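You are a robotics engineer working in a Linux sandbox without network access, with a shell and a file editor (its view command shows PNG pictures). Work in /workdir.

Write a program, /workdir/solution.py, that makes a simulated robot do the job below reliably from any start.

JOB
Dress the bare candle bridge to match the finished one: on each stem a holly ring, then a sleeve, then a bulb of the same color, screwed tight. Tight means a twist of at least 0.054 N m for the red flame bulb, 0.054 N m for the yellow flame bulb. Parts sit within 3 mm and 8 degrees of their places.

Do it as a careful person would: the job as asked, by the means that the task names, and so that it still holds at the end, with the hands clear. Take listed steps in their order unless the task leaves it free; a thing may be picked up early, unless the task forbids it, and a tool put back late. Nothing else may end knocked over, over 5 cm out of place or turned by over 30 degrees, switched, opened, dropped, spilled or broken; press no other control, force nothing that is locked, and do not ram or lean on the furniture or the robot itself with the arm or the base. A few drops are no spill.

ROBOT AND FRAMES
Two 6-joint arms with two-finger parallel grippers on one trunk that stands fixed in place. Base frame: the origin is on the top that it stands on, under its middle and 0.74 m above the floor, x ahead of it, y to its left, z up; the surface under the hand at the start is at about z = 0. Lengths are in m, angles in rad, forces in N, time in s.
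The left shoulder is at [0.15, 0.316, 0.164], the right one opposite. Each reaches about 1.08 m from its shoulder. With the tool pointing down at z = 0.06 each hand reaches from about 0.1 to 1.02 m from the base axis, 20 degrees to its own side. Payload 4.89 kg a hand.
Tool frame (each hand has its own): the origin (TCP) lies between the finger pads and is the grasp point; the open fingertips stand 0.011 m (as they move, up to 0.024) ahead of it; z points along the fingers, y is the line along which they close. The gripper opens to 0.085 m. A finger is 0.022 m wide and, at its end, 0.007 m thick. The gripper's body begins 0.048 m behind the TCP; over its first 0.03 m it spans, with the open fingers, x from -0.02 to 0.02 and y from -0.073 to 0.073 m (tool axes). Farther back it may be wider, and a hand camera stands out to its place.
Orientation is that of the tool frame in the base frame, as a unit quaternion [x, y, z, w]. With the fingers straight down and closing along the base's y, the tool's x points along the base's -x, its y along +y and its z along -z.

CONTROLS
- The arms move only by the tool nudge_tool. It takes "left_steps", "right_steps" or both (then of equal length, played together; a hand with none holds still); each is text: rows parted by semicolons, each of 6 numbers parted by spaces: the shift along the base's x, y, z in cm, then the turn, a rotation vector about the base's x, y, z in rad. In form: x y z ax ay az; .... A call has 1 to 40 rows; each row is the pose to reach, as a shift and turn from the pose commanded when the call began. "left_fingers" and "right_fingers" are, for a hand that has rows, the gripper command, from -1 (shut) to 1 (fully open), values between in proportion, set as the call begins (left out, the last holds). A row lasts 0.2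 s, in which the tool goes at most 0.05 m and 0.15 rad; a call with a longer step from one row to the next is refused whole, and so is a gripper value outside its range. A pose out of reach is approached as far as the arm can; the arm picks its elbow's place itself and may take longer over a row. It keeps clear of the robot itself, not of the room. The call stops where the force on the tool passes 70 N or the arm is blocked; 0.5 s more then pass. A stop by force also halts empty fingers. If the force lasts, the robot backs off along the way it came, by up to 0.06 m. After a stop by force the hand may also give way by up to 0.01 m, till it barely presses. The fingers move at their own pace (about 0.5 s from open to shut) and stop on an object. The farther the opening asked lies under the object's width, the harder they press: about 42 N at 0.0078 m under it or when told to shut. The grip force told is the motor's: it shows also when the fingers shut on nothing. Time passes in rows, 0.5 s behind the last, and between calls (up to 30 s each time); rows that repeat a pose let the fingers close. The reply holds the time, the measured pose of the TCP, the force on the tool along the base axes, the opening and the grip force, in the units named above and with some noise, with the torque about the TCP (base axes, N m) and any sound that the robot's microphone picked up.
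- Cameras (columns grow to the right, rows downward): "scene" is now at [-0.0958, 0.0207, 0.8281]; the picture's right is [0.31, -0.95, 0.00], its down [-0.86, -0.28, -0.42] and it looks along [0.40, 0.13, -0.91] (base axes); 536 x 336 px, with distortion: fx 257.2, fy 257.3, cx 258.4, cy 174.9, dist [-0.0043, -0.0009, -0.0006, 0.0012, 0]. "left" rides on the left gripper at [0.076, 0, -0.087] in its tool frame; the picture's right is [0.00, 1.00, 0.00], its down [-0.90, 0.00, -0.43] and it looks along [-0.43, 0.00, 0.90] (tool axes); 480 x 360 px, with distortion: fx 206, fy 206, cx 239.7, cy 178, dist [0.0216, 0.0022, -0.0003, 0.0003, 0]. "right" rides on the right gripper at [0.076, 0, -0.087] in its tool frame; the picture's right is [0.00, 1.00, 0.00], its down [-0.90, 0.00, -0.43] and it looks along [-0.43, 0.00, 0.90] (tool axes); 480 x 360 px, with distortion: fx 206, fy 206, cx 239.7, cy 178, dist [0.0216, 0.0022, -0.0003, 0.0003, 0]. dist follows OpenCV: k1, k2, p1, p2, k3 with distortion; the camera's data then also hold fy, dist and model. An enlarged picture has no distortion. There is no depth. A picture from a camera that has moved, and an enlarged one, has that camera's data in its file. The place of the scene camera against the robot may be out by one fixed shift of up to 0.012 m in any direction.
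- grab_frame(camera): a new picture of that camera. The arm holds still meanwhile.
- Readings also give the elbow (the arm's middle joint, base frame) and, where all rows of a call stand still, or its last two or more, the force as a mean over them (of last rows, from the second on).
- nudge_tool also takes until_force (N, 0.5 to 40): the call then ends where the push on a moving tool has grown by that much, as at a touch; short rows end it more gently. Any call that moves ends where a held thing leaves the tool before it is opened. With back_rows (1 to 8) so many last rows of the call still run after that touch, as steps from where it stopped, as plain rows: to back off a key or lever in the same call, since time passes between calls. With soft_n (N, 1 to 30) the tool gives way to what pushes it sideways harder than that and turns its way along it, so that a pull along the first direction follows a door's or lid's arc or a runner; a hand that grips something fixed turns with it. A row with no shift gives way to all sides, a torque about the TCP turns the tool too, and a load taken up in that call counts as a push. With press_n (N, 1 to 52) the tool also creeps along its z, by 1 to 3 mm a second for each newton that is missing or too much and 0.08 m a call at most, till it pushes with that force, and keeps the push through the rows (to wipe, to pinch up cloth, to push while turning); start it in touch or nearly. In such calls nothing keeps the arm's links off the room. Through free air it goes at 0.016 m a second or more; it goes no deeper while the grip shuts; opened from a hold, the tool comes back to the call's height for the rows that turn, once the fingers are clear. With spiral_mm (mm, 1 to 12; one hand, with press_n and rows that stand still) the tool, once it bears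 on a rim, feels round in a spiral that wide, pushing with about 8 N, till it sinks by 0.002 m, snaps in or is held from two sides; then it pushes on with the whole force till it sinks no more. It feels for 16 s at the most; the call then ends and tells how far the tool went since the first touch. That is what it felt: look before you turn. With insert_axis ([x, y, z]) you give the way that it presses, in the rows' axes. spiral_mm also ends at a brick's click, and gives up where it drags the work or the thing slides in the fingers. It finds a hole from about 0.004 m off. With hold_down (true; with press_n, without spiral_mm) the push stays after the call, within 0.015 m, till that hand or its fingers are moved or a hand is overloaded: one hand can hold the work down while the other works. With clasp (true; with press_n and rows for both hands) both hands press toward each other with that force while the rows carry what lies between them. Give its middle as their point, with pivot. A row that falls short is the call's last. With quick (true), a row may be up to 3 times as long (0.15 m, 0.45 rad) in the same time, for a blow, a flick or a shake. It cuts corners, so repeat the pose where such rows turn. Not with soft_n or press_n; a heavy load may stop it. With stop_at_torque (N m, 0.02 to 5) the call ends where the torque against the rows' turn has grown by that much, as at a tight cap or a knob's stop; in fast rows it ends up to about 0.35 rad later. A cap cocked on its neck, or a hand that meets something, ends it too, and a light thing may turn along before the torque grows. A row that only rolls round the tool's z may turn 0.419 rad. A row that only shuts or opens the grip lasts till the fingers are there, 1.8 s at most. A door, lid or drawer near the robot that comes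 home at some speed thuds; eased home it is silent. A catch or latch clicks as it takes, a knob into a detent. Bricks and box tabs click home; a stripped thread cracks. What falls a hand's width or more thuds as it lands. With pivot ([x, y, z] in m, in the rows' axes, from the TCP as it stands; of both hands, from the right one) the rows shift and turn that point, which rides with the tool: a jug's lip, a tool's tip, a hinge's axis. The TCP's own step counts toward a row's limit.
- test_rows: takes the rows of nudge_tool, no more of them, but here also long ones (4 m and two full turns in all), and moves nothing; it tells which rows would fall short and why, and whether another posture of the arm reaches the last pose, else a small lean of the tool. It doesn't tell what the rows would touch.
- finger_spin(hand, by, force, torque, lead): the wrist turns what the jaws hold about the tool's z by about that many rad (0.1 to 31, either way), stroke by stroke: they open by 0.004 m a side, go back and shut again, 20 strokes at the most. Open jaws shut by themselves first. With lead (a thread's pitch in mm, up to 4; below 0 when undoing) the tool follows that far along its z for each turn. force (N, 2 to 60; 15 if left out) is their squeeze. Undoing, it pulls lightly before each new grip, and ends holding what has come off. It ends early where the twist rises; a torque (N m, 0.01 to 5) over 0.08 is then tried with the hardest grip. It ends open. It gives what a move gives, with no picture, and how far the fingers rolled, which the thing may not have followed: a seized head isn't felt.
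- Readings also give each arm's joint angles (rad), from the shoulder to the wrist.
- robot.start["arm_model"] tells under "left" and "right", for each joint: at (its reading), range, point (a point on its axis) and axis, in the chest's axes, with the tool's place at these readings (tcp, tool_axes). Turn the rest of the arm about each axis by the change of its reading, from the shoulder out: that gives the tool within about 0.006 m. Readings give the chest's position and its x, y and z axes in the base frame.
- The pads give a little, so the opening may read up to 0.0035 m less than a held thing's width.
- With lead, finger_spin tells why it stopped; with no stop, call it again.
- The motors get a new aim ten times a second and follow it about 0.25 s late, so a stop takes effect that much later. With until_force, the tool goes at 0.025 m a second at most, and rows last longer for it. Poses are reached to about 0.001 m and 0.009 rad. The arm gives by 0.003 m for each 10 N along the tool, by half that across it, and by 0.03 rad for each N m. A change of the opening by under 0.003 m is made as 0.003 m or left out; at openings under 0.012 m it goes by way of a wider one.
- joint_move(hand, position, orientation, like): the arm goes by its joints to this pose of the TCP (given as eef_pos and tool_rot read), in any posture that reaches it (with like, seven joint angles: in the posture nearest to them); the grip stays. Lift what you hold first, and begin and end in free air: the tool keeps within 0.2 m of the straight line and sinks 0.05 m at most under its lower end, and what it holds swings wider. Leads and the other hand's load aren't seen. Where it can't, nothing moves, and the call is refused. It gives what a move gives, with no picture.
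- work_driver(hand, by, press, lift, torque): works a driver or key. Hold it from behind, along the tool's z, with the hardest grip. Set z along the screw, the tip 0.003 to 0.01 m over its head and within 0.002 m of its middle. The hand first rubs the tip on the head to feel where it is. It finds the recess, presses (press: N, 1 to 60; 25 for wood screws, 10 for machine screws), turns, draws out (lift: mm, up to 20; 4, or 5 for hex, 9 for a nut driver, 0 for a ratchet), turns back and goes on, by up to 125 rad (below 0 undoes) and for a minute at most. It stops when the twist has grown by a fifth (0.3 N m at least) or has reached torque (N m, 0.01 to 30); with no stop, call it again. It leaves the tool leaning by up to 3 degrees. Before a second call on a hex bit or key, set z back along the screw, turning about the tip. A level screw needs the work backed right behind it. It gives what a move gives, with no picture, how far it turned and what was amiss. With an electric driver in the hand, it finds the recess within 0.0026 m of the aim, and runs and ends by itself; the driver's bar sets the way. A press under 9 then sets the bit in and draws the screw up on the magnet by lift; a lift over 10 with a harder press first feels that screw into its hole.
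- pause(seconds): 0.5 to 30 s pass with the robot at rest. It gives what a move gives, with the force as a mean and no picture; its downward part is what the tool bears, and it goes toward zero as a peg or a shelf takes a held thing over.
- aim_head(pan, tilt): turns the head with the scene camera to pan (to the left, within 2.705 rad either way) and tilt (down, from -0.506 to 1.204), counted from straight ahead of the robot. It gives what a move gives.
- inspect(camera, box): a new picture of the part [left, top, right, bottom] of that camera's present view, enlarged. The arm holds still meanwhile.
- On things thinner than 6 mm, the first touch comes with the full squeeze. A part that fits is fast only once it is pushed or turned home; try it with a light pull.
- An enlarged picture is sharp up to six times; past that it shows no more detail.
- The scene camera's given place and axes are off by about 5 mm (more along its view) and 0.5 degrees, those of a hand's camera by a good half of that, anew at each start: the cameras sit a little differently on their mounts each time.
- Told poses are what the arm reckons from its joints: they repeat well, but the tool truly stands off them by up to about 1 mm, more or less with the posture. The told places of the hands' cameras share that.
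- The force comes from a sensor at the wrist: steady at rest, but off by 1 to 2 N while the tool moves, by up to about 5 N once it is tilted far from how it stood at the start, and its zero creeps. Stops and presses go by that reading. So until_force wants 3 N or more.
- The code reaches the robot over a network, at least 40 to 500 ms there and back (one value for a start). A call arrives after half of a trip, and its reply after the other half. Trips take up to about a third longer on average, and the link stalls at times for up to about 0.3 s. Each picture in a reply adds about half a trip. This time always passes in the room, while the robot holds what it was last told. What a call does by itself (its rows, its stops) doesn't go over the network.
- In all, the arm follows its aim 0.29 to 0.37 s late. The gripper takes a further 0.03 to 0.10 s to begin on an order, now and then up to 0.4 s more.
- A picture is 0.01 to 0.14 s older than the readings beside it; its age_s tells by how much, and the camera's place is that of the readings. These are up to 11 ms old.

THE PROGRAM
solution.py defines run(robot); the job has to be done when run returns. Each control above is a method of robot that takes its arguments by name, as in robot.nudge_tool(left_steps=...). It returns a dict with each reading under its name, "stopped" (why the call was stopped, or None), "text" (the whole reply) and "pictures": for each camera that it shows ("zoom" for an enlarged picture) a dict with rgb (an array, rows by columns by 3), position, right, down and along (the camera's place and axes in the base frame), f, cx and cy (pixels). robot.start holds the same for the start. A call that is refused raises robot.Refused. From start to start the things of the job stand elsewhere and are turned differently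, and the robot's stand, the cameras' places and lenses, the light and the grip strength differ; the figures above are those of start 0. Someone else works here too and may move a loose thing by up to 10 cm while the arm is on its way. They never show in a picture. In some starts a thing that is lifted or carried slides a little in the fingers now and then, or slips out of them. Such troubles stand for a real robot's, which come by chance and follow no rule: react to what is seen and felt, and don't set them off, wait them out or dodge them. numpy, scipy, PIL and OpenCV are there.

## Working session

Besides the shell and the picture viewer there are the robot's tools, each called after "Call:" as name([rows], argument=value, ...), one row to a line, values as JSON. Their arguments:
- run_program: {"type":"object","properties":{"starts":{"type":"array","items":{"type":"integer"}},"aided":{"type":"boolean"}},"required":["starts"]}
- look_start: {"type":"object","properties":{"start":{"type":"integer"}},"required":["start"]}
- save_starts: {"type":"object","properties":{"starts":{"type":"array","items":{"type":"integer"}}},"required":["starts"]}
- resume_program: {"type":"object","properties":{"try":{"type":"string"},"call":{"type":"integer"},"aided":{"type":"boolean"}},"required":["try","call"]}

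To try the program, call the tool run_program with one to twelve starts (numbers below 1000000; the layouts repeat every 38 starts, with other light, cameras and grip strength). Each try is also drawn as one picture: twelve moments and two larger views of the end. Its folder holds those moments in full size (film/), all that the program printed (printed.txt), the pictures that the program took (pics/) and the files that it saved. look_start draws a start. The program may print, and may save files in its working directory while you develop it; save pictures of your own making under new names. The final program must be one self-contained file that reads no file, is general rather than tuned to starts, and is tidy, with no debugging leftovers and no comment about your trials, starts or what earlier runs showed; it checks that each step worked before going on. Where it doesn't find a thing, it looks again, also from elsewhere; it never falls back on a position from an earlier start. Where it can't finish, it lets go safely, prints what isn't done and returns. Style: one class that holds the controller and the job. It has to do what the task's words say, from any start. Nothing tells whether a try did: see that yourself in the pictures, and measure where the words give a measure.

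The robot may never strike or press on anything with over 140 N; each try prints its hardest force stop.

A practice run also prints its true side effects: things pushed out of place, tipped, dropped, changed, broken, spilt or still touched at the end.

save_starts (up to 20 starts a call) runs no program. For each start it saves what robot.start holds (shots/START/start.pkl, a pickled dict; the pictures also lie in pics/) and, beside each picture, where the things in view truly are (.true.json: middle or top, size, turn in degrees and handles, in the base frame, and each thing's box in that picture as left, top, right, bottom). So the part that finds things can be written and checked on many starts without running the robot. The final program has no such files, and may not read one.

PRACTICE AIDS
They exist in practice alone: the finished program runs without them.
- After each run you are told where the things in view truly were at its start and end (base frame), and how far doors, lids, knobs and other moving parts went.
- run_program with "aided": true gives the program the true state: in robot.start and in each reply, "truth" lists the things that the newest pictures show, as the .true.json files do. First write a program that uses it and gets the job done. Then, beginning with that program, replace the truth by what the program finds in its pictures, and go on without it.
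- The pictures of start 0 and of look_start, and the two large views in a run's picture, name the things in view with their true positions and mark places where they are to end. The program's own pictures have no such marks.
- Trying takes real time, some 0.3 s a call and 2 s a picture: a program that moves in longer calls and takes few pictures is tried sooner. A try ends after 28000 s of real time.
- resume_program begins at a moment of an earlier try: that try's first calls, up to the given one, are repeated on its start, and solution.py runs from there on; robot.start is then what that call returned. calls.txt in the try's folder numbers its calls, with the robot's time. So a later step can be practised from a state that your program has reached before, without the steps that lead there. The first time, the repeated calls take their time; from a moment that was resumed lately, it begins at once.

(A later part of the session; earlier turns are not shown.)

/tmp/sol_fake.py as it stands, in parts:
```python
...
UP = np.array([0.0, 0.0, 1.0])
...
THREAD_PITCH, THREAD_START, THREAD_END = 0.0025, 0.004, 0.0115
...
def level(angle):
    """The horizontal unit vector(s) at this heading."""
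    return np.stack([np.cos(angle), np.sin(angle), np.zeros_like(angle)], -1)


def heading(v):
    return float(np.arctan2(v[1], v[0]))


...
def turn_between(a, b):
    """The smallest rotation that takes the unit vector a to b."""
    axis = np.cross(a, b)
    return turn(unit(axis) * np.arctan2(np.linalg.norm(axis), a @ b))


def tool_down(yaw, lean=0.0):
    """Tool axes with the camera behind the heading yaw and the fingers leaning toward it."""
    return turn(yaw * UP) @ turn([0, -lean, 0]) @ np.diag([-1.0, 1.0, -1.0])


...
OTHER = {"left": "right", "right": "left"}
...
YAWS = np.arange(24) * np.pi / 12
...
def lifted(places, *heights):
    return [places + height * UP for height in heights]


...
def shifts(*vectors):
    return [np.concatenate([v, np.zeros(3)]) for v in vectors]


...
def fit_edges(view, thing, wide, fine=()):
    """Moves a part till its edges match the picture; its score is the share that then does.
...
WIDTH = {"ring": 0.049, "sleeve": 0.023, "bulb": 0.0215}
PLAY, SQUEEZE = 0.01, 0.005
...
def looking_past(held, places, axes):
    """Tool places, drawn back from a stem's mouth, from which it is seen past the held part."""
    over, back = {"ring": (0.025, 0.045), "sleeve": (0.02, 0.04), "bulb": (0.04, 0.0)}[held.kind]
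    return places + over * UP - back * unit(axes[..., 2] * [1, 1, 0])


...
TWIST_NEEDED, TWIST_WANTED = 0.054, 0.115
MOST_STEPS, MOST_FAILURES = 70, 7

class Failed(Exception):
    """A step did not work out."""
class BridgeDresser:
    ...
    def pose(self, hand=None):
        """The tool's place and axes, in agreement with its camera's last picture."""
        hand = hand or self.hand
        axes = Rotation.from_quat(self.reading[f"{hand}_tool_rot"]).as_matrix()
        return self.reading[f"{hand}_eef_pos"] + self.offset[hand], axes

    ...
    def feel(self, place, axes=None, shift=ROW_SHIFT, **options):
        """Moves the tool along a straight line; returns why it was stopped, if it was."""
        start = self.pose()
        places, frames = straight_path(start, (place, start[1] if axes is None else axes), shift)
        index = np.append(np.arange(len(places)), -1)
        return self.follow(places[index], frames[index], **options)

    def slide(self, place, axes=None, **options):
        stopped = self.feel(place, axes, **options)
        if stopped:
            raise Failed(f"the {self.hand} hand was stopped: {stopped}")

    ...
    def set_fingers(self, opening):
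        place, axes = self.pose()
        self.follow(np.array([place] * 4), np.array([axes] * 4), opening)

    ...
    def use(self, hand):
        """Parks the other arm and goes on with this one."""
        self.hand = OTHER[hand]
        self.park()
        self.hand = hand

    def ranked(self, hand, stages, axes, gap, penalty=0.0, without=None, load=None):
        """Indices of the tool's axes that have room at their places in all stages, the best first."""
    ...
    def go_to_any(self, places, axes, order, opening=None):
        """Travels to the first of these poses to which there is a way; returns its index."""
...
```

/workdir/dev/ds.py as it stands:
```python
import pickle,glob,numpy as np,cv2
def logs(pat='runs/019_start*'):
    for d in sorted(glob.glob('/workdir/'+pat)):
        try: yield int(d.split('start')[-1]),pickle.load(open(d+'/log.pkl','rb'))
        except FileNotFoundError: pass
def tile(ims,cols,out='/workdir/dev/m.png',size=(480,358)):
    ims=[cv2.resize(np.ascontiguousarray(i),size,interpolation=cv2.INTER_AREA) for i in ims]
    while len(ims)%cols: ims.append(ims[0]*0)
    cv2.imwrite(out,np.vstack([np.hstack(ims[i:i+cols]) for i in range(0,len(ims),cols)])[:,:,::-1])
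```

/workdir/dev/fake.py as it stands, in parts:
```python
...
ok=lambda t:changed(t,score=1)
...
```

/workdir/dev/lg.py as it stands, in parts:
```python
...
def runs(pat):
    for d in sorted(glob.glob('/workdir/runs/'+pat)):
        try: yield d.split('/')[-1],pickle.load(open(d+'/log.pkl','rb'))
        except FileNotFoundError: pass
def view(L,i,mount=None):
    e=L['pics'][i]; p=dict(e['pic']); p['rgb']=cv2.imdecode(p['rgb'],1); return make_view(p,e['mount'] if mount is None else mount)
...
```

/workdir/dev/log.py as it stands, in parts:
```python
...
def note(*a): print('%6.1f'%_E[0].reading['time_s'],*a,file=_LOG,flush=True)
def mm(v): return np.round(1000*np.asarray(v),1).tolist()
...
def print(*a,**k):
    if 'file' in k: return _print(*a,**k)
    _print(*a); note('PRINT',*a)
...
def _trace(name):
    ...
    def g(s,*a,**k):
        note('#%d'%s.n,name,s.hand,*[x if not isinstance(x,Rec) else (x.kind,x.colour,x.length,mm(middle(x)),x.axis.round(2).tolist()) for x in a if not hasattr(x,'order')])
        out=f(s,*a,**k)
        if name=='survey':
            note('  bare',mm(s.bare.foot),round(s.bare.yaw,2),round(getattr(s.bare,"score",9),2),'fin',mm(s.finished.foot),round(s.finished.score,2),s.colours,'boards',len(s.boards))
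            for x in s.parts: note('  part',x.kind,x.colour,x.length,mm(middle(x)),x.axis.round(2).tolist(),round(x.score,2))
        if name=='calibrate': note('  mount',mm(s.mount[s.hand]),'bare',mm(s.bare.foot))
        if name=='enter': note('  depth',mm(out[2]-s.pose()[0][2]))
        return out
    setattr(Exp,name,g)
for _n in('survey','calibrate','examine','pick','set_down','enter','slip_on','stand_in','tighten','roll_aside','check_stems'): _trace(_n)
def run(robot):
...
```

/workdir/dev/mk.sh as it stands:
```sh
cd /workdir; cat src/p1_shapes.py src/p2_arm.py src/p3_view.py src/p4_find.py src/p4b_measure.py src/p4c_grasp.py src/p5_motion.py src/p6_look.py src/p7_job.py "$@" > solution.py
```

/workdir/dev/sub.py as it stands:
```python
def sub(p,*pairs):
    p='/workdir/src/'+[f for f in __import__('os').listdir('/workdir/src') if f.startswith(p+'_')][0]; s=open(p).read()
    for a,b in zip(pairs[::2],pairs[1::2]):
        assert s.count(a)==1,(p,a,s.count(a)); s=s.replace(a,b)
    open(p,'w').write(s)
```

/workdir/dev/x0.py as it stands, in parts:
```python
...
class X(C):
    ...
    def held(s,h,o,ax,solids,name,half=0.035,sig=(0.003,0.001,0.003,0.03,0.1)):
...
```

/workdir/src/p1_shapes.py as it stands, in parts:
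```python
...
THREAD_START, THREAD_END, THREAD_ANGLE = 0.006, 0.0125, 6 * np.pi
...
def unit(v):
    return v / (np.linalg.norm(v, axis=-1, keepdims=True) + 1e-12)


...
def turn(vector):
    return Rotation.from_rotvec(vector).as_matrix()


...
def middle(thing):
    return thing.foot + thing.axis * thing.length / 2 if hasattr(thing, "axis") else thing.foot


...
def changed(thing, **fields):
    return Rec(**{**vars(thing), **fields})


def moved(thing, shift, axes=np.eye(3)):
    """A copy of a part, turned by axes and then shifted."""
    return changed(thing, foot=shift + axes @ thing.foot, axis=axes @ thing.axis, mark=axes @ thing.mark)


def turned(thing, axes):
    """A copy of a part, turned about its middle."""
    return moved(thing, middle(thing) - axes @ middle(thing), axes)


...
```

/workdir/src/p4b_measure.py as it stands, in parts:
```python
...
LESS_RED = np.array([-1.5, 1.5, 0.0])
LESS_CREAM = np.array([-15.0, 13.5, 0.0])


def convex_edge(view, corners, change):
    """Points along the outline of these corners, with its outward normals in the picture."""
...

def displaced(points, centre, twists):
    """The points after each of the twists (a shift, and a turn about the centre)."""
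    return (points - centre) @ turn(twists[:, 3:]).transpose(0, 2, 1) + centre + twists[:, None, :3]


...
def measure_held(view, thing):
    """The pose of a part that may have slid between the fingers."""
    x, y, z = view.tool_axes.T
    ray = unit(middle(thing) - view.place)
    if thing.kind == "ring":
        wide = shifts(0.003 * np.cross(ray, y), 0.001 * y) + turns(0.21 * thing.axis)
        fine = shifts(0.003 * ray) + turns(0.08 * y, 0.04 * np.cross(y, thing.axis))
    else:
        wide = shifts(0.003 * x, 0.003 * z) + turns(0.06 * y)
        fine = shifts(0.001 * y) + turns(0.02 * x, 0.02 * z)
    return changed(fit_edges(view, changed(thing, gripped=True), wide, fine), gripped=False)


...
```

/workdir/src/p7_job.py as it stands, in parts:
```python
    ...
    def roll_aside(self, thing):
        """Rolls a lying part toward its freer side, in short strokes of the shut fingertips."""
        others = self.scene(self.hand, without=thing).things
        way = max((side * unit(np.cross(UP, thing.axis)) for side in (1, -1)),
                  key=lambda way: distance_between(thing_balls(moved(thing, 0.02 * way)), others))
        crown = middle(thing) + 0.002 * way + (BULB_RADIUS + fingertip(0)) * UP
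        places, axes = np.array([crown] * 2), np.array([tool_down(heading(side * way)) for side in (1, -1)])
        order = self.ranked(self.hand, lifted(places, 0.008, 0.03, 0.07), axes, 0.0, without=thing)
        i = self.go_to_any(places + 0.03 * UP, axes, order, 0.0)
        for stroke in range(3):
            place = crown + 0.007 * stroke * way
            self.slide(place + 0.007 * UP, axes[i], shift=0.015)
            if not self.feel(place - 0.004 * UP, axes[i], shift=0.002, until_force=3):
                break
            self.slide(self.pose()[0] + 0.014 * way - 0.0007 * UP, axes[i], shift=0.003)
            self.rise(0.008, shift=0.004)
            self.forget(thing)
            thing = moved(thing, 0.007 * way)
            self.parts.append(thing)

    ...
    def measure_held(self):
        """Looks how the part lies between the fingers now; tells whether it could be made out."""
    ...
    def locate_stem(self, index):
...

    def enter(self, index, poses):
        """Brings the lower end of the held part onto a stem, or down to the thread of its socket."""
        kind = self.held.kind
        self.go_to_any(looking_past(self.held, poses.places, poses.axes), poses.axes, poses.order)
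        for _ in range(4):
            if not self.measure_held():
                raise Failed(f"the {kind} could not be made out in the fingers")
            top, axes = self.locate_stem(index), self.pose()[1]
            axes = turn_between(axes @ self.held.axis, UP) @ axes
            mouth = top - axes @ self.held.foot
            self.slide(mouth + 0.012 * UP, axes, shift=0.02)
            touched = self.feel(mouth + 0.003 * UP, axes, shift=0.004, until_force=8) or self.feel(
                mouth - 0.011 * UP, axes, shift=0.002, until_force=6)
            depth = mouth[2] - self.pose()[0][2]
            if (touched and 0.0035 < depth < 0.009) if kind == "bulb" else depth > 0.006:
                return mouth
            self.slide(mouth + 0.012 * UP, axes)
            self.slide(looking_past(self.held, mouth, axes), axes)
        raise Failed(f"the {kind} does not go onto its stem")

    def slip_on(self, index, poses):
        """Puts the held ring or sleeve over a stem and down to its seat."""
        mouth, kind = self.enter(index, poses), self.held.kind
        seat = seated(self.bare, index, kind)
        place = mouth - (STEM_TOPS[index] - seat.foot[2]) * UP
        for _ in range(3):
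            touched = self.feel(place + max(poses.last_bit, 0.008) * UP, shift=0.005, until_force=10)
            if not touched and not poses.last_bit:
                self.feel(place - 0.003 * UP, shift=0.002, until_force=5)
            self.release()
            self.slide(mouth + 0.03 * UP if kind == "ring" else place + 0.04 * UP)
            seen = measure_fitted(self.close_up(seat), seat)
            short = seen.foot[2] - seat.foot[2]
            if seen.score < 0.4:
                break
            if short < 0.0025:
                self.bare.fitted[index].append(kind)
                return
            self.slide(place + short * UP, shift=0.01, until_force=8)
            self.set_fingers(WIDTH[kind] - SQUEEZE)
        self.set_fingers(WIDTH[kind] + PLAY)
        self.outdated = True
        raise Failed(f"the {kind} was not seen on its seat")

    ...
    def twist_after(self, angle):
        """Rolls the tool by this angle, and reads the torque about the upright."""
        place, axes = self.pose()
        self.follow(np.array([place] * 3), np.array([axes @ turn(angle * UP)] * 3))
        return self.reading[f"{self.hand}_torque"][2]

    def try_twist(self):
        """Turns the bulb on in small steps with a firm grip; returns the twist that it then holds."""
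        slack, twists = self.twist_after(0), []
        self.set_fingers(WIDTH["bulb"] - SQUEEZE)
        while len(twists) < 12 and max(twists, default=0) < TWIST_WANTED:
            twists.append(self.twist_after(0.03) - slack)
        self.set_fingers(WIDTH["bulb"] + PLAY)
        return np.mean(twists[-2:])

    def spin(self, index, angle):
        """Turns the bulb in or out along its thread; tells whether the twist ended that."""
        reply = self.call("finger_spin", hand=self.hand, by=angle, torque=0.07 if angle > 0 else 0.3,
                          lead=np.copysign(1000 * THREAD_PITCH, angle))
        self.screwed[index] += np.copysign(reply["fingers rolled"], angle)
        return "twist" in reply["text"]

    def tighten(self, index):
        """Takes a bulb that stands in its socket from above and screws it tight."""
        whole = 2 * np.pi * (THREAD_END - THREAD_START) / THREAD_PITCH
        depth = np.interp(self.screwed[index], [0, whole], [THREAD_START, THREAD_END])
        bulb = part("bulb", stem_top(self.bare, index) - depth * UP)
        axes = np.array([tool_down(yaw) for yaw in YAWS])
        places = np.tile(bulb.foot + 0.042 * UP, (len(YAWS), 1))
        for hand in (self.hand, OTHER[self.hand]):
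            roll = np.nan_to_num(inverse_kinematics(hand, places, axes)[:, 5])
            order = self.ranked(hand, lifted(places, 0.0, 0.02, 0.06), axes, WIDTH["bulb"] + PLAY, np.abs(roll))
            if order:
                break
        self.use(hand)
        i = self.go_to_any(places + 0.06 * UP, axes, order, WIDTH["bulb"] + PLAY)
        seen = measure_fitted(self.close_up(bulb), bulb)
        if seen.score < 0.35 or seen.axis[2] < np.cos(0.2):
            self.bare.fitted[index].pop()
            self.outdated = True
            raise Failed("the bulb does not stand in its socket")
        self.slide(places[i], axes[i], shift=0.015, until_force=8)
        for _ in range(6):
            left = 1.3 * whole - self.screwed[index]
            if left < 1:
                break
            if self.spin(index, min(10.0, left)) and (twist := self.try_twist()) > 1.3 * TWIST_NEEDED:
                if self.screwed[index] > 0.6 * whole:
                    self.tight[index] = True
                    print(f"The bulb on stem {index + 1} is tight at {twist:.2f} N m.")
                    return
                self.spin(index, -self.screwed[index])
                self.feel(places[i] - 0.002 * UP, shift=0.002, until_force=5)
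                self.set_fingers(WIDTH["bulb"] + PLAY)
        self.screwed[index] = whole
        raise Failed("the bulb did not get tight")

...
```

View /workdir/dev/m.png

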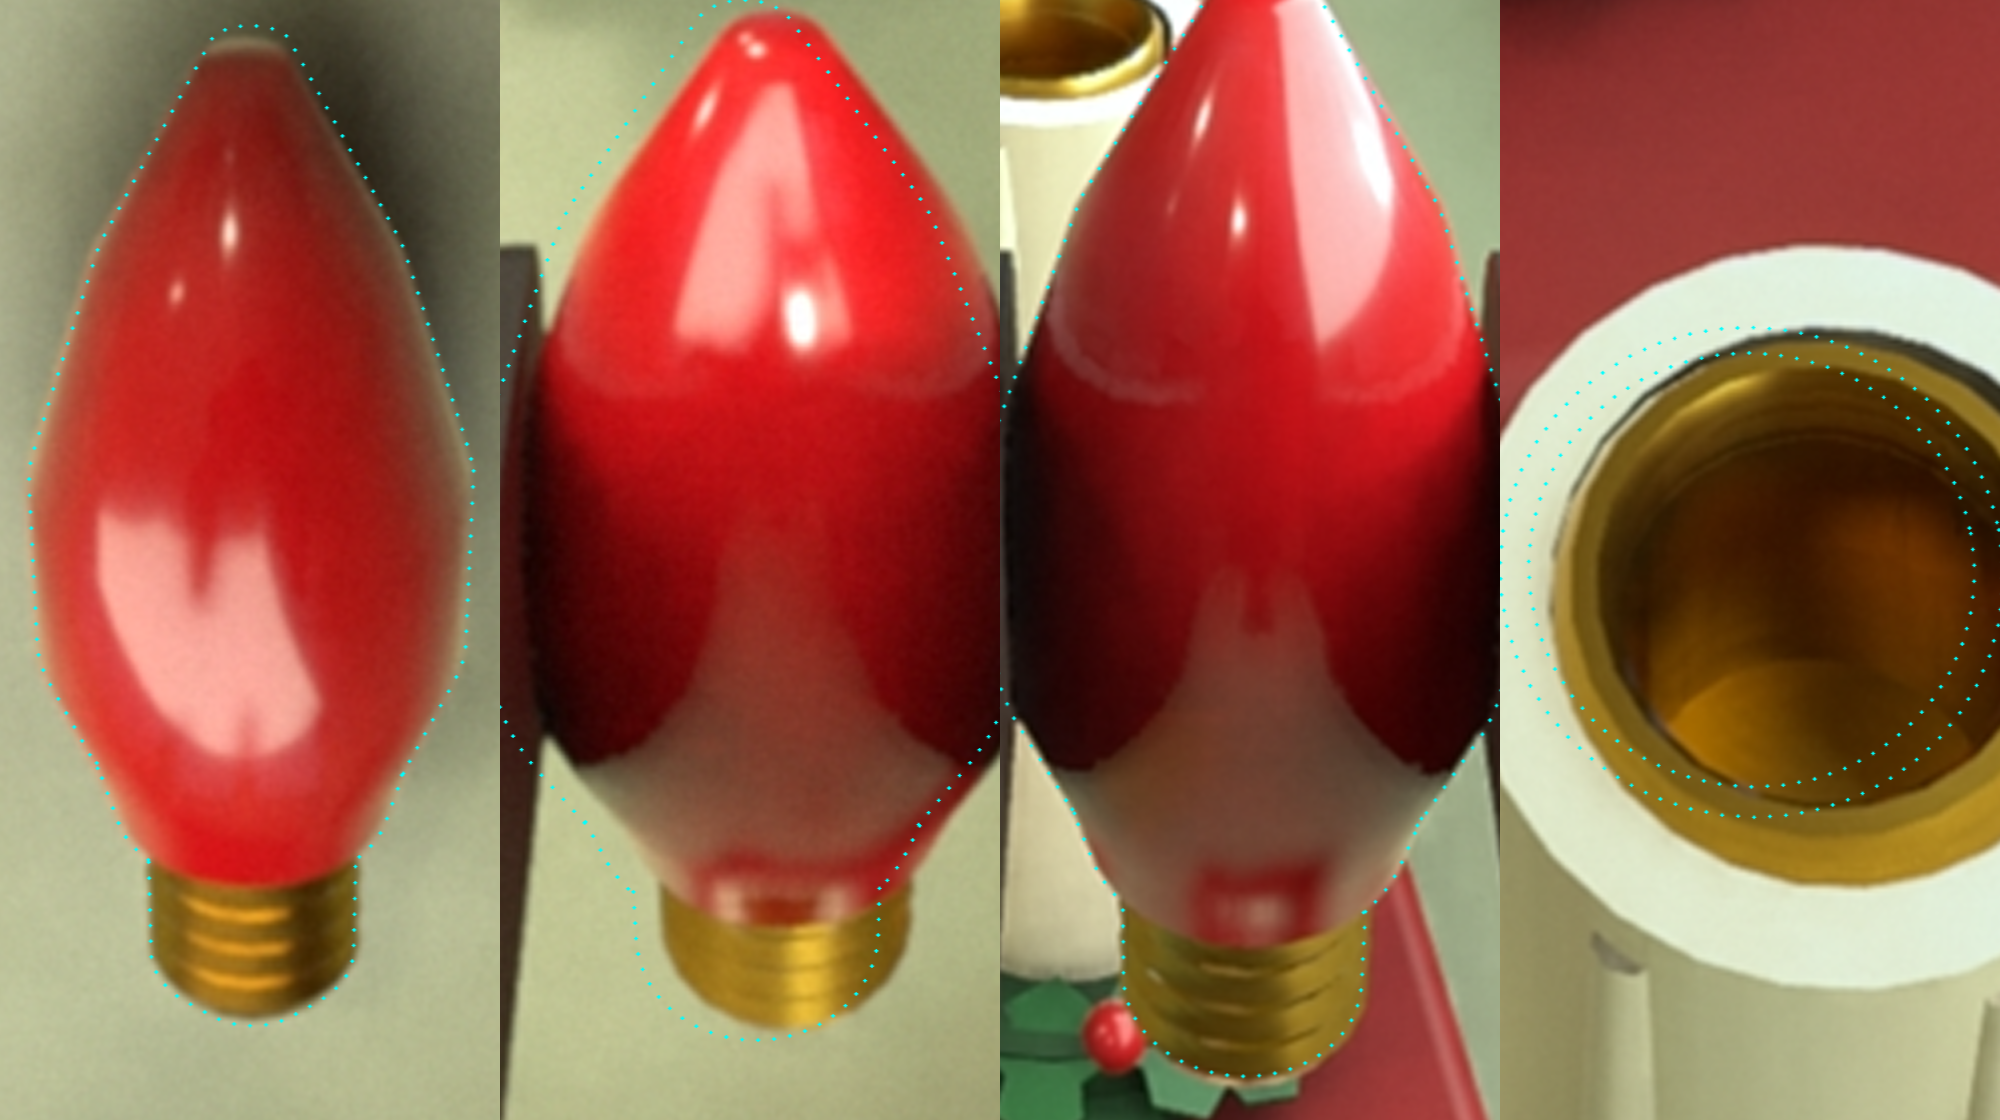

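```bash
cd /workdir && for d in runs/022_start*; do echo -n "$d: "; awk '/rolled/{match($0,/rolled: [0-9.]+/); printf "[%s] ", substr($0,RSTART+8,RLENGTH-8)} /twist_after/{match($0,/Tz [-0-9.]+/); printf "%s ", substr($0,RSTART+3,RLENGTH-3)} /is tight/{printf "| "}' $d/log.txt; echo; done; grep -h "heard" runs/022*/log.txt | cut -c1-200 | head
```

```text
runs/022_start0: [10.001] [8.709] -0.02 0.04 0.06 0.06 0.06 0.07 0.06 0.19 | [10.001] [8.709] -0.04 0.05 0.05 0.05 0.07 0.05 0.07 0.04 0.09 | [10.001] [8.57] -0.03 0.05 0.05 0.06 0.05 0.05 0.05 0.11 | 
runs/022_start1: [10.001] [8.762] 0.01 0.1 0.36 | [10.001] [8.901] 0.0 0.02 0.02 0.0 0.11 0.14 | [10.001] [8.535] -0.01 0.06 0.08 0.08 0.08 0.09 0.35 | 
runs/022_start15: [10.001] [7.086] 0.01 0.02 0.07 0.07 0.04 0.05 0.05 0.07 0.09 0.17 | [10.001] [8.395] 0.01 0.08 0.08 0.08 0.09 0.09 0.08 0.16 | [10.001] [8.5] 0.0 0.13 | 
runs/022_start2: [10.001] [8.692] -0.02 0.06 0.07 0.1 | [10.001] [8.692] 0.0 0.0 -0.01 0.04 0.01 -0.01 -0.02 0.02 0.19 | 
runs/022_start22: [10.001] [8.395] -0.03 0.04 0.02 0.06 0.08 0.07 0.04 0.1 | [10.001] [8.744] 0.0 0.09 0.09 0.08 0.1 0.1 0.21 | [10.001] [8.744] -0.01 0.01 0.05 0.01 0.08 0.01 -0.01 0.12 [0.0] 0.01 0.06 0.09 0.03 0.07 0.1 0.16 | 
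runs/022_start23: [10.001] [8.622] -0.02 -0.01 -0.01 0.03 0.02 0.05 0.05 0.16 | [10.001] [8.57] -0.02 0.01 0.01 0.02 0.08 0.03 0.01 0.07 0.08 0.14 | [10.001] [8.622] -0.03 0.05 0.05 0.05 0.06 0.06 0.06 0.13 | 
runs/022_start3: [10.001] [8.674] 0.01 0.09 0.08 0.11 0.16 | [10.001] [8.622] 0.03 0.1 0.09 0.08 0.03 0.19 | [10.001] [8.535] 0.0 0.09 0.11 0.11 0.11 0.11 0.12 | 
runs/022_start35: [10.001] [8.866] 0.03 0.34 | 
 467.4   #223 travel p [318.8, -35.2, 174.8] F [0.9, -1.1, 0.0] Tz 0.21 gap 0.0168 heard: thud stopped in row 10 (left hand): the held thing left the tool; the commanded pose is now the measured one
1013.6   #445 travel p [142.6, -157.0, 284.1] F [0.2, -0.5, -0.6] Tz 0.0 gap 0.0225 heard: thud
 877.7   #423 travel p [346.6, -352.2, 274.5] F [-0.6, -0.2, 0.0] Tz 0.0 gap 0.0148 heard: thud stops so far: 1, the hardest at 70 N stopped in row 25 (left hand): the held thing left the tool; the co
```

```bash
cd /workdir && python3 - <<'EOF'
exec(open('/workdir/dev/sub.py').read())
sub('p4b','''def displaced(points, centre, twists):''','''def swings(thing, *vectors):
    """Turns about a part's top end."""
    return [np.concatenate([np.cross(thing.length / 2 * thing.axis, v), v]) for v in vectors]


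def displaced(points, centre, twists):''',
'''    return changed(fit_edges(view, changed(thing, gripped=True), wide, fine), gripped=False)
''','''    seen = fit_edges(view, changed(thing, gripped=True), wide, fine)
    if thing.kind == "sleeve" and -ray @ seen.axis > 0.97:
        seen = fit_edges(view, seen, swings(seen, 0.04 * y, 0.008 * np.cross(y, seen.axis)), shifts(*0.001 * np.eye(3)))
    if thing.kind == "bulb":
        seen = moved(seen, BULB_BIAS @ [unit(z - (z @ seen.axis) * seen.axis), seen.axis])
    return changed(seen, gripped=False)
''',
'''LESS_CREAM = np.array([-15.0, 13.5, 0.0])
''','''LESS_CREAM = np.array([-15.0, 13.5, 0.0])
# A held bulb's foot is this much farther out and higher up than its glossy outline suggests.
BULB_BIAS = np.array([0.0018, -0.0009])
''')
EOF
cat > dev/t36.py <<'EOF'
import sys; sys.argv=['x']
exec(open('/workdir/dev/lg.py').read())
R=lambda d:Rec(**{'gripped':False,**d}); rng=np.random.default_rng(0); E=[]
for n,L in runs('02[12]*'):
    F={f['pic']:f for f in L['fits'] if f['fn']=='measure_held' and f['after']['kind']=='sleeve'}
    for pic,f in F.items():
        v=view(L,pic); a=R(f['after']); a.axis=unit(a.axis); x,y,z=v.tool_axes.T
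        if unit(v.place-middle(a))@a.axis<0.97: continue
        res=[]
        for k in range(6):
            t=a
            if k:
                w=swings(a,rng.normal()*0.04*y)[0]; t=moved(turned(a,turn(w[3:])),w[:3]+rng.normal()*0.002*x+rng.normal()*0.002*z)
            for _ in range(3):
                g,t=t,measure_held(v,t)
                if np.linalg.norm(g.foot-t.foot)<0.0015: break
            d=t.foot-a.foot; res.append([1000*d@np.cross(y,a.axis),1000*d@y,t.score])
        res=np.array(res); m=np.median(res,0); bad=(np.abs(res-m)[:,:2].max(1)>0.6).sum(); E.append(bad)
        if bad or np.abs(m[:2]).max()>0.5 or m[2]<0.7: print(n,pic,'old %.2f'%a.score,m.round(2),res[:,0].round(1),res[:,2].round(2))
print(len(E),sum(E))
EOF
python3 dev/t36.py
```

```text
021_start4 59 old 0.76 [-0.01  0.15  0.39] [ 0. -0. -0. -0. -0. -0.] [0.38 0.38 0.76 0.38 0.39 0.76]
022_start1 67 old 0.72 [-4.25 -0.22  0.86] [-4.3 -4.3 -4.3 -4.3 -4.3 -4.2] [0.86 0.86 0.86 0.86 0.86 0.86]
022_start1 69 old 0.70 [-4.29 -0.28  0.84] [-4.3 -4.3 -4.3 -4.3 -4.3 -4.3] [0.84 0.84 0.84 0.84 0.84 0.84]
022_start1 71 old 0.71 [-4.18 -0.68  0.85] [-4.2 -4.2 -4.2 -4.2 -4.2 -4.2] [0.85 0.85 0.85 0.85 0.85 0.84]
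022_start1 73 old 0.69 [-4.25 -0.68  0.84] [-4.2 -4.2 -4.2 -4.2 -4.2 -4.2] [0.84 0.84 0.84 0.84 0.84 0.84]
022_start15 61 old 0.92 [0.   0.   0.92] [ 0.   0.  -0.  -7.1  0.   0. ] [0.92 0.92 0.92 0.82 0.93 0.92]
46 1
```

```bash
cd /workdir && python3 - <<'EOF'
exec(open('/workdir/dev/sub.py').read())
sub('p4b','''        seen = fit_edges(view, seen, swings(seen, 0.04 * y, 0.008 * np.cross(y, seen.axis)), shifts(*0.001 * np.eye(3)))
''','''        wide = swings(seen, 0.04 * y, 0.008 * np.cross(y, seen.axis))
        seen = max(seen, fit_edges(view, seen, wide, shifts(*0.001 * np.eye(3))), key=lambda t: t.score)
''')
s=open('src/p7_job.py').read()
a=s.index('    def enter('); b=s.index('    def slip_on(')
s=s[:a]+'''    def lower_onto(self, mouth, axes):
        """Lowers the held part onto a stem or into its socket; tells whether it went on."""

        def depth():
            return mouth[2] - self.pose()[0][2]

        self.slide(mouth + 0.012 * UP, axes, shift=0.02)
        touched = (self.feel(mouth + 0.003 * UP, axes, shift=0.004, until_force=8)
                   or self.feel(mouth - 0.011 * UP, axes, shift=0.002, until_force=6))
        if self.held.kind != "bulb":
            return depth() > 0.006
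        if touched and 0.0015 < depth() < 0.004:
            self.feel(mouth - 0.007 * UP, axes, shift=0.001, until_force=10)
        if touched and 0.004 < depth() < 0.0095:
            return True
        place = self.pose()[0]
        caught = self.feel(place + 0.006 * UP, axes, shift=0.001, until_force=5)
        if caught:
            self.slide(place, axes, shift=0.002)
        return bool(caught)

    def enter(self, index, poses):
        """Brings the lower end of the held part onto a stem; returns the tool's place at its mouth."""
        self.go_to_any(looking_past(self.held, poses.places, poses.axes), poses.axes, poses.order)
        for aim in (0.0, -0.0012, 0.0012, -0.0024, 0.0024):
            if not self.measure_held():
                raise Failed(f"the {self.held.kind} could not be made out in the fingers")
            top, axes = self.locate_stem(index), self.pose()[1]
            axes = turn_between(axes @ self.held.axis, UP) @ axes
            mouth = top - axes @ self.held.foot + aim * level(heading(axes[:, 2]))
            if self.lower_onto(mouth, axes):
                return mouth
            self.slide(mouth + 0.012 * UP, axes, shift=0.01, until_force=8)
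            self.slide(looking_past(self.held, mouth, axes), axes)
        raise Failed(f"the {self.held.kind} does not go onto its stem")

'''+s[b:]
a=s.index('        places, axes = np.array([crown] * 2)'); b=s.index('        for stroke in range(3)')
s=s[:a]+'''        places = np.tile(crown, (len(YAWS), 1))
        axes = np.array([tool_down(heading(way) + yaw) for yaw in YAWS])
        stages = lifted(places, 0.008, 0.03, 0.07) + lifted(places + 0.028 * way, 0.008)
        for hand in (self.hand, OTHER[self.hand]):
            if order := self.ranked(hand, stages, axes, 0.0, np.abs(np.sin(YAWS)), thing):
                self.use(hand)
                break
        i = self.go_to_any(places + 0.03 * UP, axes, order, 0.0)
'''+s[b:]
open('src/p7_job.py','w').write(s)
sub('p7','''        self.set_fingers(WIDTH["bulb"] - SQUEEZE)
        while len(twists) < 12 and max(twists, default=0) < TWIST_WANTED:
            twists.append(self.twist_after(0.03) - slack)
''','''        self.set_fingers(WIDTH["bulb"] - 0.003)
        while len(twists) < 20 and max(twists, default=0) < TWIST_WANTED:
            twists.append(self.twist_after(0.02) - slack)
''',
'lead=np.copysign(1000 * THREAD_PITCH, angle))','lead=np.copysign(2000 * np.pi * (THREAD_END - THREAD_START) / THREAD_ANGLE, angle))',
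'''        whole = 2 * np.pi * (THREAD_END - THREAD_START) / THREAD_PITCH
        depth = np.interp(self.screwed[index], [0, whole], [THREAD_START, THREAD_END])''','''        depth = np.interp(self.screwed[index], [0, THREAD_ANGLE], [THREAD_START, THREAD_END])''',
'1.3 * whole','1.3 * THREAD_ANGLE','0.6 * whole','0.6 * THREAD_ANGLE','self.screwed[index] = whole','self.screwed[index] = THREAD_ANGLE',
'''            if order:
                break
        self.use(hand)
''','''            if order:
                self.use(hand)
                break
''')
sub('p5','MOST_STEPS, MOST_FAILURES = 70, 7','MOST_STEPS, MOST_FAILURES = 80, 12')
s=open('dev/log.py').read()
s=s.replace("if name=='enter': note('  depth',mm(out[2]-s.pose()[0][2]))","if name=='lower_onto': note('  depth',mm(a[0][2]-s.pose()[0][2]),out,'off',mm((s.pose()[0]-a[0])@level(heading(a[1][:,2]))))")
s=s.replace("'enter','slip_on'","'lower_onto','slip_on'").replace("if not hasattr(x,'order')","if not hasattr(x,'order') and not isinstance(x,np.ndarray)")
open('dev/log.py','w').write(s)
EOF
sh dev/mk.sh; cp solution.py /tmp/sol_fake.py; timeout 300 python3 dev/fake.py 2 15 | grep -v "is tight"; sh dev/mk.sh dev/log.py
```

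```text
== 2 cpu 11 robot 522 pics 91 picks 10
== 15 cpu 12 robot 535 pics 92 picks 10
```

Call:
run_program(starts=[2,5,6,7,9,12,15,35])

```text
start 2: the program ran to its end; ended at 1024 s after 326 calls; force stops 0; side effects: none; picture: runs/025_start2/film.png
truly, at the start (base frame, m): bare candle bridge middle [0.258, -0.137, 0.071], turned 172.0 degrees; holly ring middle [0.358, 0.325, 0.006], turned -132.0 degrees; short candle sleeve middle [0.455, 0.132, 0.03], turned 116.0 degrees; holly ring middle [0.528, 0.227, 0.006], turned 76.0 degrees; tall candle sleeve middle [0.331, 0.349, 0.043], turned -85.0 degrees; holly ring middle [0.272, 0.183, 0.006], turned -23.0 degrees; short candle sleeve middle [0.201, 0.025, 0.03], turned 145.0 degrees; red flame bulb middle [0.41, -0.452, 0.011], turned -140.0 degrees; yellow flame bulb middle [0.406, -0.267, 0.011], turned -124.0 degrees; red flame bulb middle [0.242, -0.266, 0.011], turned -164.0 degrees; finished candle bridge middle [0.61, -0.08, 0.093], turned -90.0 degrees; peg board middle [0.38, 0.18, 0.013], turned -90.0 degrees; bulb holder middle [0.269, -0.321, 0.01], turned -114.0 degrees
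truly, at the end (base frame, m): bare candle bridge middle [0.257, -0.137, 0.071], turned 171.0 degrees; holly ring middle [0.173, -0.124, 0.03], turned 129.0 degrees; short candle sleeve middle [0.341, -0.151, 0.066], turned 98.0 degrees; holly ring middle [0.257, -0.138, 0.05], turned 14.0 degrees; tall candle sleeve middle [0.257, -0.137, 0.099], turned -56.0 degrees; holly ring middle [0.34, -0.15, 0.03], turned 6.0 degrees; short candle sleeve middle [0.173, -0.124, 0.066], turned -147.0 degrees; red flame bulb middle [0.341, -0.151, 0.113], turned -57.0 degrees; yellow flame bulb middle [0.257, -0.137, 0.158], turned -29.0 degrees; red flame bulb middle [0.173, -0.124, 0.113], turned -60.0 degrees
The bulb on stem 1 is tight at 0.11 N m.
The bulb on stem 2 is tight at 0.15 N m.
The bulb on stem 3 is tight at 0.14 N m.

start 5: the program ran to its end; ended at 2629 s after 1191 calls; force stops 0; side effects: none; picture: runs/025_start5/film.png
truly, at the start (base frame, m): bare candle bridge middle [0.37, -0.165, 0.071], turned -178.0 degrees; holly ring middle [0.234, -0.068, 0.006], turned 108.0 degrees; short candle sleeve middle [0.176, -0.001, 0.03], turned -158.0 degrees; holly ring middle [0.204, 0.153, 0.006], turned -11.0 degrees; tall candle sleeve middle [0.306, -0.087, 0.043], turned 10.0 degrees; holly ring middle [0.182, 0.25, 0.006], turned 32.0 degrees; short candle sleeve middle [0.441, 0.215, 0.03], turned 5.0 degrees; red flame bulb middle [0.194, -0.297, 0.011], turned -84.0 degrees; yellow flame bulb middle [0.144, -0.201, 0.011], turned -20.0 degrees; finished candle bridge middle [0.56, -0.13, 0.093], turned -90.0 degrees; bulb holder middle [0.26, -0.39, 0.01], turned -90.0 degrees; peg board middle [0.33, 0.13, 0.013],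 turned -90.0 degrees
truly, at the end (base frame, m): bare candle bridge middle [0.37, -0.164, 0.071], turned -179.0 degrees; holly ring middle [0.37, -0.164, 0.05], turned 92.0 degrees; short candle sleeve middle [0.285, -0.166, 0.066], turned -174.0 degrees; holly ring middle [0.454, -0.161, 0.03], turned 1.0 degrees; tall candle sleeve middle [0.369, -0.164, 0.099], turned -5.0 degrees; holly ring middle [0.285, -0.166, 0.03], turned -105.0 degrees; short candle sleeve middle [0.455, -0.162, 0.066], turned 171.0 degrees; red flame bulb middle [0.455, -0.162, 0.113], turned 74.0 degrees; yellow flame bulb middle [0.37, -0.164, 0.158], turned 29.0 degrees; red flame bulb middle [0.285, -0.166, 0.113], turned 41.0 degrees
Trying again: the bulb did not get tight.
Trying again: the bulb did not get tight.
The bulb on stem 2 is tight at 0.16 N m.
Trying again: the bulb did not get tight.
Trying again: the bulb did not get tight.
The bulb on stem 1 is tight at 0.15 N m.
Trying again: the bulb did not get tight.
The bulb on stem 3 is tight at 0.11 N m.

start 6: the program ran to its end; ended at 909 s after 291 calls; force stops 0; side effects: none; picture: runs/025_start6/film.png
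truly, at the start (base frame, m): bare candle bridge middle [0.402, 0.154, 0.071], turned -160.0 degrees; holly ring middle [0.194, 0.192, 0.006], turned 50.0 degrees; short candle sleeve middle [0.454, 0.339, 0.03], turned 171.0 degrees; holly ring middle [0.449, 0.458, 0.006], turned 7.0 degrees; tall candle sleeve middle [0.323, 0.288, 0.043], turned 75.0 degrees; holly ring middle [0.297, -0.03, 0.006], turned -97.0 degrees; short candle sleeve middle [0.141, 0.105, 0.03], turned 32.0 degrees; red flame bulb middle [0.136, 0.033, 0.011], turned 67.0 degrees; yellow flame bulb middle [0.397, -0.255, 0.011], turned 69.0 degrees; red flame bulb middle [0.442, -0.333, 0.011], turned 52.0 degrees; finished candle bridge middle [0.61, 0.07, 0.093], turned -90.0 degrees; peg board middle [0.38, 0.33, 0.013], turned -90.0 degrees; bulb holder middle [0.31, -0.19, 0.01], turned -90.0 degrees
truly, at the end (base frame, m): bare candle bridge middle [0.402, 0.154, 0.071], turned -160.0 degrees; holly ring middle [0.402, 0.155, 0.05], turned 58.0 degrees; short candle sleeve middle [0.482, 0.183, 0.066], turned -158.0 degrees; holly ring middle [0.322, 0.126, 0.03], turned -118.0 degrees; tall candle sleeve middle [0.402, 0.154, 0.099], turned 120.0 degrees; holly ring middle [0.481, 0.183, 0.03], turned 78.0 degrees; short candle sleeve middle [0.322, 0.126, 0.066], turned 12.0 degrees; red flame bulb middle [0.322, 0.126, 0.113], turned -124.0 degrees; yellow flame bulb middle [0.402, 0.154, 0.158], turned -45.0 degrees; red flame bulb middle [0.482, 0.183, 0.113], turned -91.0 degrees
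Trying again: the bulb is no longer where it was.
Trying again: the bulb is no longer where it was.
The bulb on stem 1 is tight at 0.13 N m.
The bulb on stem 3 is tight at 0.22 N m.
The bulb on stem 2 is tight at 0.14 N m.

start 7: the program ran to its end; ended at 872 s after 289 calls; force stops 0; side effects: none; picture: runs/025_start7/film.png
truly, at the start (base frame, m): bare candle bridge middle [0.255, -0.028, 0.071], turned -7.0 degrees; holly ring middle [0.482, 0.425, 0.006], turned -47.0 degrees; short candle sleeve middle [0.279, 0.322, 0.03], turned -125.0 degrees; holly ring middle [0.242, 0.222, 0.006], turned -177.0 degrees; tall candle sleeve middle [0.386, 0.143, 0.043], turned 165.0 degrees; short candle sleeve middle [0.295, 0.41, 0.03], turned -111.0 degrees; red flame bulb middle [0.467, -0.288, 0.011], turned 3.0 degrees; yellow flame bulb middle [0.149, -0.3, 0.011], turned -57.0 degrees; red flame bulb middle [0.355, -0.393, 0.011], turned -170.0 degrees; finished candle bridge middle [0.61, 0.02, 0.093], turned -90.0 degrees; peg board middle [0.38, 0.28, 0.013], turned -90.0 degrees; bulb holder middle [0.31, -0.24, 0.01], turned -90.0 degrees
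truly, at the end (base frame, m): bare candle bridge middle [0.254, -0.029, 0.071], turned -7.0 degrees; holly ring middle [0.338, -0.039, 0.03], turned -134.0 degrees; short candle sleeve middle [0.339, -0.039, 0.066], turned -94.0 degrees; holly ring middle [0.17, -0.018, 0.03], turned -10.0 degrees; tall candle sleeve middle [0.254, -0.029, 0.099], turned -179.0 degrees; holly ring middle [0.254, -0.028, 0.05], turned 59.0 degrees; short candle sleeve middle [0.17, -0.018, 0.066], turned 142.0 degrees; red flame bulb middle [0.339, -0.039, 0.113], turned -86.0 degrees; yellow flame bulb middle [0.254, -0.029, 0.158], turned -149.0 degrees; red flame bulb middle [0.17, -0.018, 0.113], turned -125.0 degrees
The bulb on stem 1 is tight at 0.14 N m.
The bulb on stem 3 is tight at 0.12 N m.
The bulb on stem 2 is tight at 0.16 N m.

start 9: the program ran to its end; ended at 840 s after 316 calls; force stops 0; side effects: none; picture: runs/025_start9/film.png
truly, at the start (base frame, m): bare candle bridge middle [0.28, -0.13, 0.071], turned -90.0 degrees; holly ring middle [0.107, -0.041, 0.006], turned -154.0 degrees; short candle sleeve middle [0.317, 0.244, 0.011], turned -98.0 degrees; holly ring middle [0.286, 0.047, 0.006], turned 4.0 degrees; tall candle sleeve middle [0.109, 0.215, 0.043], turned -123.0 degrees; holly ring middle [0.097, -0.147, 0.006], turned 125.0 degrees; short candle sleeve middle [0.383, -0.092, 0.03], turned -90.0 degrees; red flame bulb middle [0.382, -0.229, 0.011], turned -40.0 degrees; yellow flame bulb middle [0.391, -0.157, 0.011], turned -175.0 degrees; red flame bulb middle [0.194, -0.066, 0.011], turned 41.0 degrees; finished candle bridge middle [0.56, -0.13, 0.093], turned -90.0 degrees; peg board middle [0.243, 0.186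, 0.013], turned -95.0 degrees
truly, at the end (base frame, m): bare candle bridge middle [0.279, -0.131, 0.071], turned -90.0 degrees; holly ring middle [0.279, -0.047, 0.03], turned -34.0 degrees; short candle sleeve middle [0.279, -0.046, 0.066], turned 28.0 degrees; holly ring middle [0.279, -0.131, 0.05], turned 4.0 degrees; tall candle sleeve middle [0.278, -0.131, 0.099], turned -63.0 degrees; holly ring middle [0.278, -0.216, 0.03], turned 94.0 degrees; short candle sleeve middle [0.279, -0.216, 0.066], turned -134.0 degrees; red flame bulb middle [0.279, -0.046, 0.113], turned 29.0 degrees; yellow flame bulb middle [0.279, -0.131, 0.158], turned -29.0 degrees; red flame bulb middle [0.279, -0.216, 0.113], turned -60.0 degrees
Trying again: the sleeve is no longer where it was.
Trying again: the sleeve is no longer where it was.
The bulb on stem 1 is tight at 0.19 N m.
The bulb on stem 3 is tight at 0.18 N m.
The bulb on stem 2 is tight at 0.10 N m.

start 12: the program ran to its end; ended at 717 s after 293 calls; force stops 0; side effects: none; picture: runs/025_start12/film.png
truly, at the start (base frame, m): bare candle bridge middle [0.315, 0.014, 0.071], turned -84.0 degrees; holly ring middle [0.468, 0.316, 0.006], turned -25.0 degrees; short candle sleeve middle [0.383, 0.418, 0.03], turned -145.0 degrees; holly ring middle [0.418, 0.106, 0.006], turned 27.0 degrees; tall candle sleeve middle [0.502, 0.093, 0.043], turned -139.0 degrees; holly ring middle [0.215, 0.315, 0.006], turned 63.0 degrees; short candle sleeve middle [0.187, 0.025, 0.03], turned -135.0 degrees; red flame bulb middle [0.192, -0.23, 0.011], turned 47.0 degrees; yellow flame bulb middle [0.175, -0.366, 0.011], turned -73.0 degrees; red flame bulb middle [0.5, -0.128, 0.011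], turned 75.0 degrees; finished candle bridge middle [0.61, 0.02, 0.093], turned -90.0 degrees; bulb holder middle [0.31, -0.24, 0.01], turned -90.0 degrees; peg board middle [0.38, 0.28, 0.013], turned -90.0 degrees
truly, at the end (base frame, m): bare candle bridge middle [0.315, 0.014, 0.071], turned -84.0 degrees; holly ring middle [0.316, 0.014, 0.05], turned -71.0 degrees; short candle sleeve middle [0.324, -0.071, 0.066], turned -146.0 degrees; holly ring middle [0.325, -0.071, 0.03], turned -154.0 degrees; tall candle sleeve middle [0.315, 0.014, 0.099], turned -155.0 degrees; holly ring middle [0.305, 0.098, 0.03], turned -179.0 degrees; short candle sleeve middle [0.306, 0.099, 0.066], turned -120.0 degrees; red flame bulb middle [0.325, -0.071, 0.113], turned -133.0 degrees; yellow flame bulb middle [0.175, -0.366, 0.011], turned -73.0 degrees; red flame bulb middle [0.5, -0.128, 0.011], turned 75.0 degrees; bulb holder middle [0.31, -0.24, 0.01], turned -90.0 degrees
The bulb on stem 1 is tight at 0.10 N m.
Trying again: a pose was out of reach.
Trying again: a pose was out of reach.
Trying again: a pose was out of reach.
Trying again: a pose was out of reach.
Trying again: a pose was out of reach.
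Trying again: a pose was out of reach.
Trying again: a pose was out of reach.
Trying again: a pose was out of reach.
Trying again: a pose was out of reach.
Trying again: a pose was out of reach.
Trying again: a pose was out of reach.
Trying again: a pose was out of reach.
Trying again: a pose was out of reach.
The hand could not be taken away: a pose was out of reach.
Not done: the bulb on stem 2.
Not done: the bulb on stem 3.
Not done: screwing tight the bulb on stem 2.
Not done: screwing tight the bulb on stem 3.

start 15: the program ran to its end; ended at 880 s after 298 calls; force stops 0; side effects: none; picture: runs/025_start15/film.png
truly, at the start (base frame, m): bare candle bridge middle [0.23, -0.024, 0.071], turned 178.0 degrees; holly ring middle [0.238, 0.41, 0.006], turned 0.0 degrees; short candle sleeve middle [0.074, 0.105, 0.03], turned -110.0 degrees; holly ring middle [0.417, 0.02, 0.006], turned -93.0 degrees; tall candle sleeve middle [0.243, 0.154, 0.043], turned 52.0 degrees; holly ring middle [0.205, 0.27, 0.006], turned -109.0 degrees; short candle sleeve middle [0.504, 0.183, 0.03], turned 100.0 degrees; red flame bulb middle [0.1, -0.18, 0.011], turned 161.0 degrees; yellow flame bulb middle [0.374, -0.163, 0.011], turned 11.0 degrees; red flame bulb middle [0.354, -0.097, 0.011], turned -95.0 degrees; finished candle bridge middle [0.51, 0.02, 0.093], turned -90.0 degrees; peg board middle [0.28, 0.28, 0.013], turned -90.0 degrees; bulb holder middle [0.21, -0.24, 0.01], turned -90.0 degrees
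truly, at the end (base frame, m): bare candle bridge middle [0.229, -0.024, 0.071], turned 178.0 degrees; holly ring middle [0.314, -0.028, 0.03], turned 52.0 degrees; short candle sleeve middle [0.144, -0.02, 0.066], turned -21.0 degrees; holly ring middle [0.144, -0.02, 0.03], turned 45.0 degrees; tall candle sleeve middle [0.229, -0.025, 0.099], turned 112.0 degrees; holly ring middle [0.229, -0.025, 0.05], turned -151.0 degrees; short candle sleeve middle [0.314, -0.028, 0.066], turned 69.0 degrees; red flame bulb middle [0.144, -0.021, 0.113], turned -143.0 degrees; yellow flame bulb middle [0.229, -0.024, 0.158], turned -130.0 degrees; red flame bulb middle [0.314, -0.028, 0.113], turned -62.0 degrees
Trying again: the fingers did not get hold of the ring.
Trying again: the ring is no longer where it was.
The bulb on stem 1 is tight at 0.15 N m.
The bulb on stem 2 is tight at 0.11 N m.
The bulb on stem 3 is tight at 0.11 N m.

start 35: the program ran to its end; ended at 909 s after 301 calls; force stops 0; side effects: none; picture: runs/025_start35/film.png
truly, at the start (base frame, m): bare candle bridge middle [0.301, 0.033, 0.071], turned -87.0 degrees; holly ring middle [0.285, 0.427, 0.006], turned 24.0 degrees; short candle sleeve middle [0.38, -0.043, 0.03], turned -37.0 degrees; holly ring middle [0.344, 0.252, 0.006], turned -100.0 degrees; tall candle sleeve middle [0.408, 0.148, 0.012], turned 162.0 degrees; holly ring middle [0.487, 0.012, 0.006], turned 156.0 degrees; short candle sleeve middle [0.197, 0.192, 0.03], turned -86.0 degrees; red flame bulb middle [0.462, 0.047, 0.011], turned 82.0 degrees; yellow flame bulb middle [0.193, -0.215, 0.011], turned 49.0 degrees; red flame bulb middle [0.223, -0.414, 0.011], turned -169.0 degrees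; peg board middle [0.431, 0.279, 0.013], turned -87.0 degrees; finished candle bridge middle [0.61, 0.02, 0.093], turned -90.0 degrees; bulb holder middle [0.31, -0.24, 0.01], turned -90.0 degrees
truly, at the end (base frame, m): bare candle bridge middle [0.301, 0.034, 0.071], turned -87.0 degrees; holly ring middle [0.306, -0.051, 0.03], turned -65.0 degrees; short candle sleeve middle [0.297, 0.118, 0.066], turned -68.0 degrees; holly ring middle [0.297, 0.118, 0.03], turned -40.0 degrees; tall candle sleeve middle [0.302, 0.033, 0.099], turned 53.0 degrees; holly ring middle [0.302, 0.033, 0.05], turned 141.0 degrees; short candle sleeve middle [0.305, -0.051, 0.066], turned -56.0 degrees; red flame bulb middle [0.306, -0.051, 0.113], turned 54.0 degrees; yellow flame bulb middle [0.301, 0.034, 0.158], turned -103.0 degrees; red flame bulb middle [0.297, 0.118, 0.113], turned 9.0 degrees
The bulb on stem 1 is tight at 0.11 N m.
Trying again: the bulb is no longer where it was.
Trying again: the bulb is no longer where it was.
The bulb on stem 3 is tight at 0.10 N m.
The bulb on stem 2 is tight at 0.11 N m.
```

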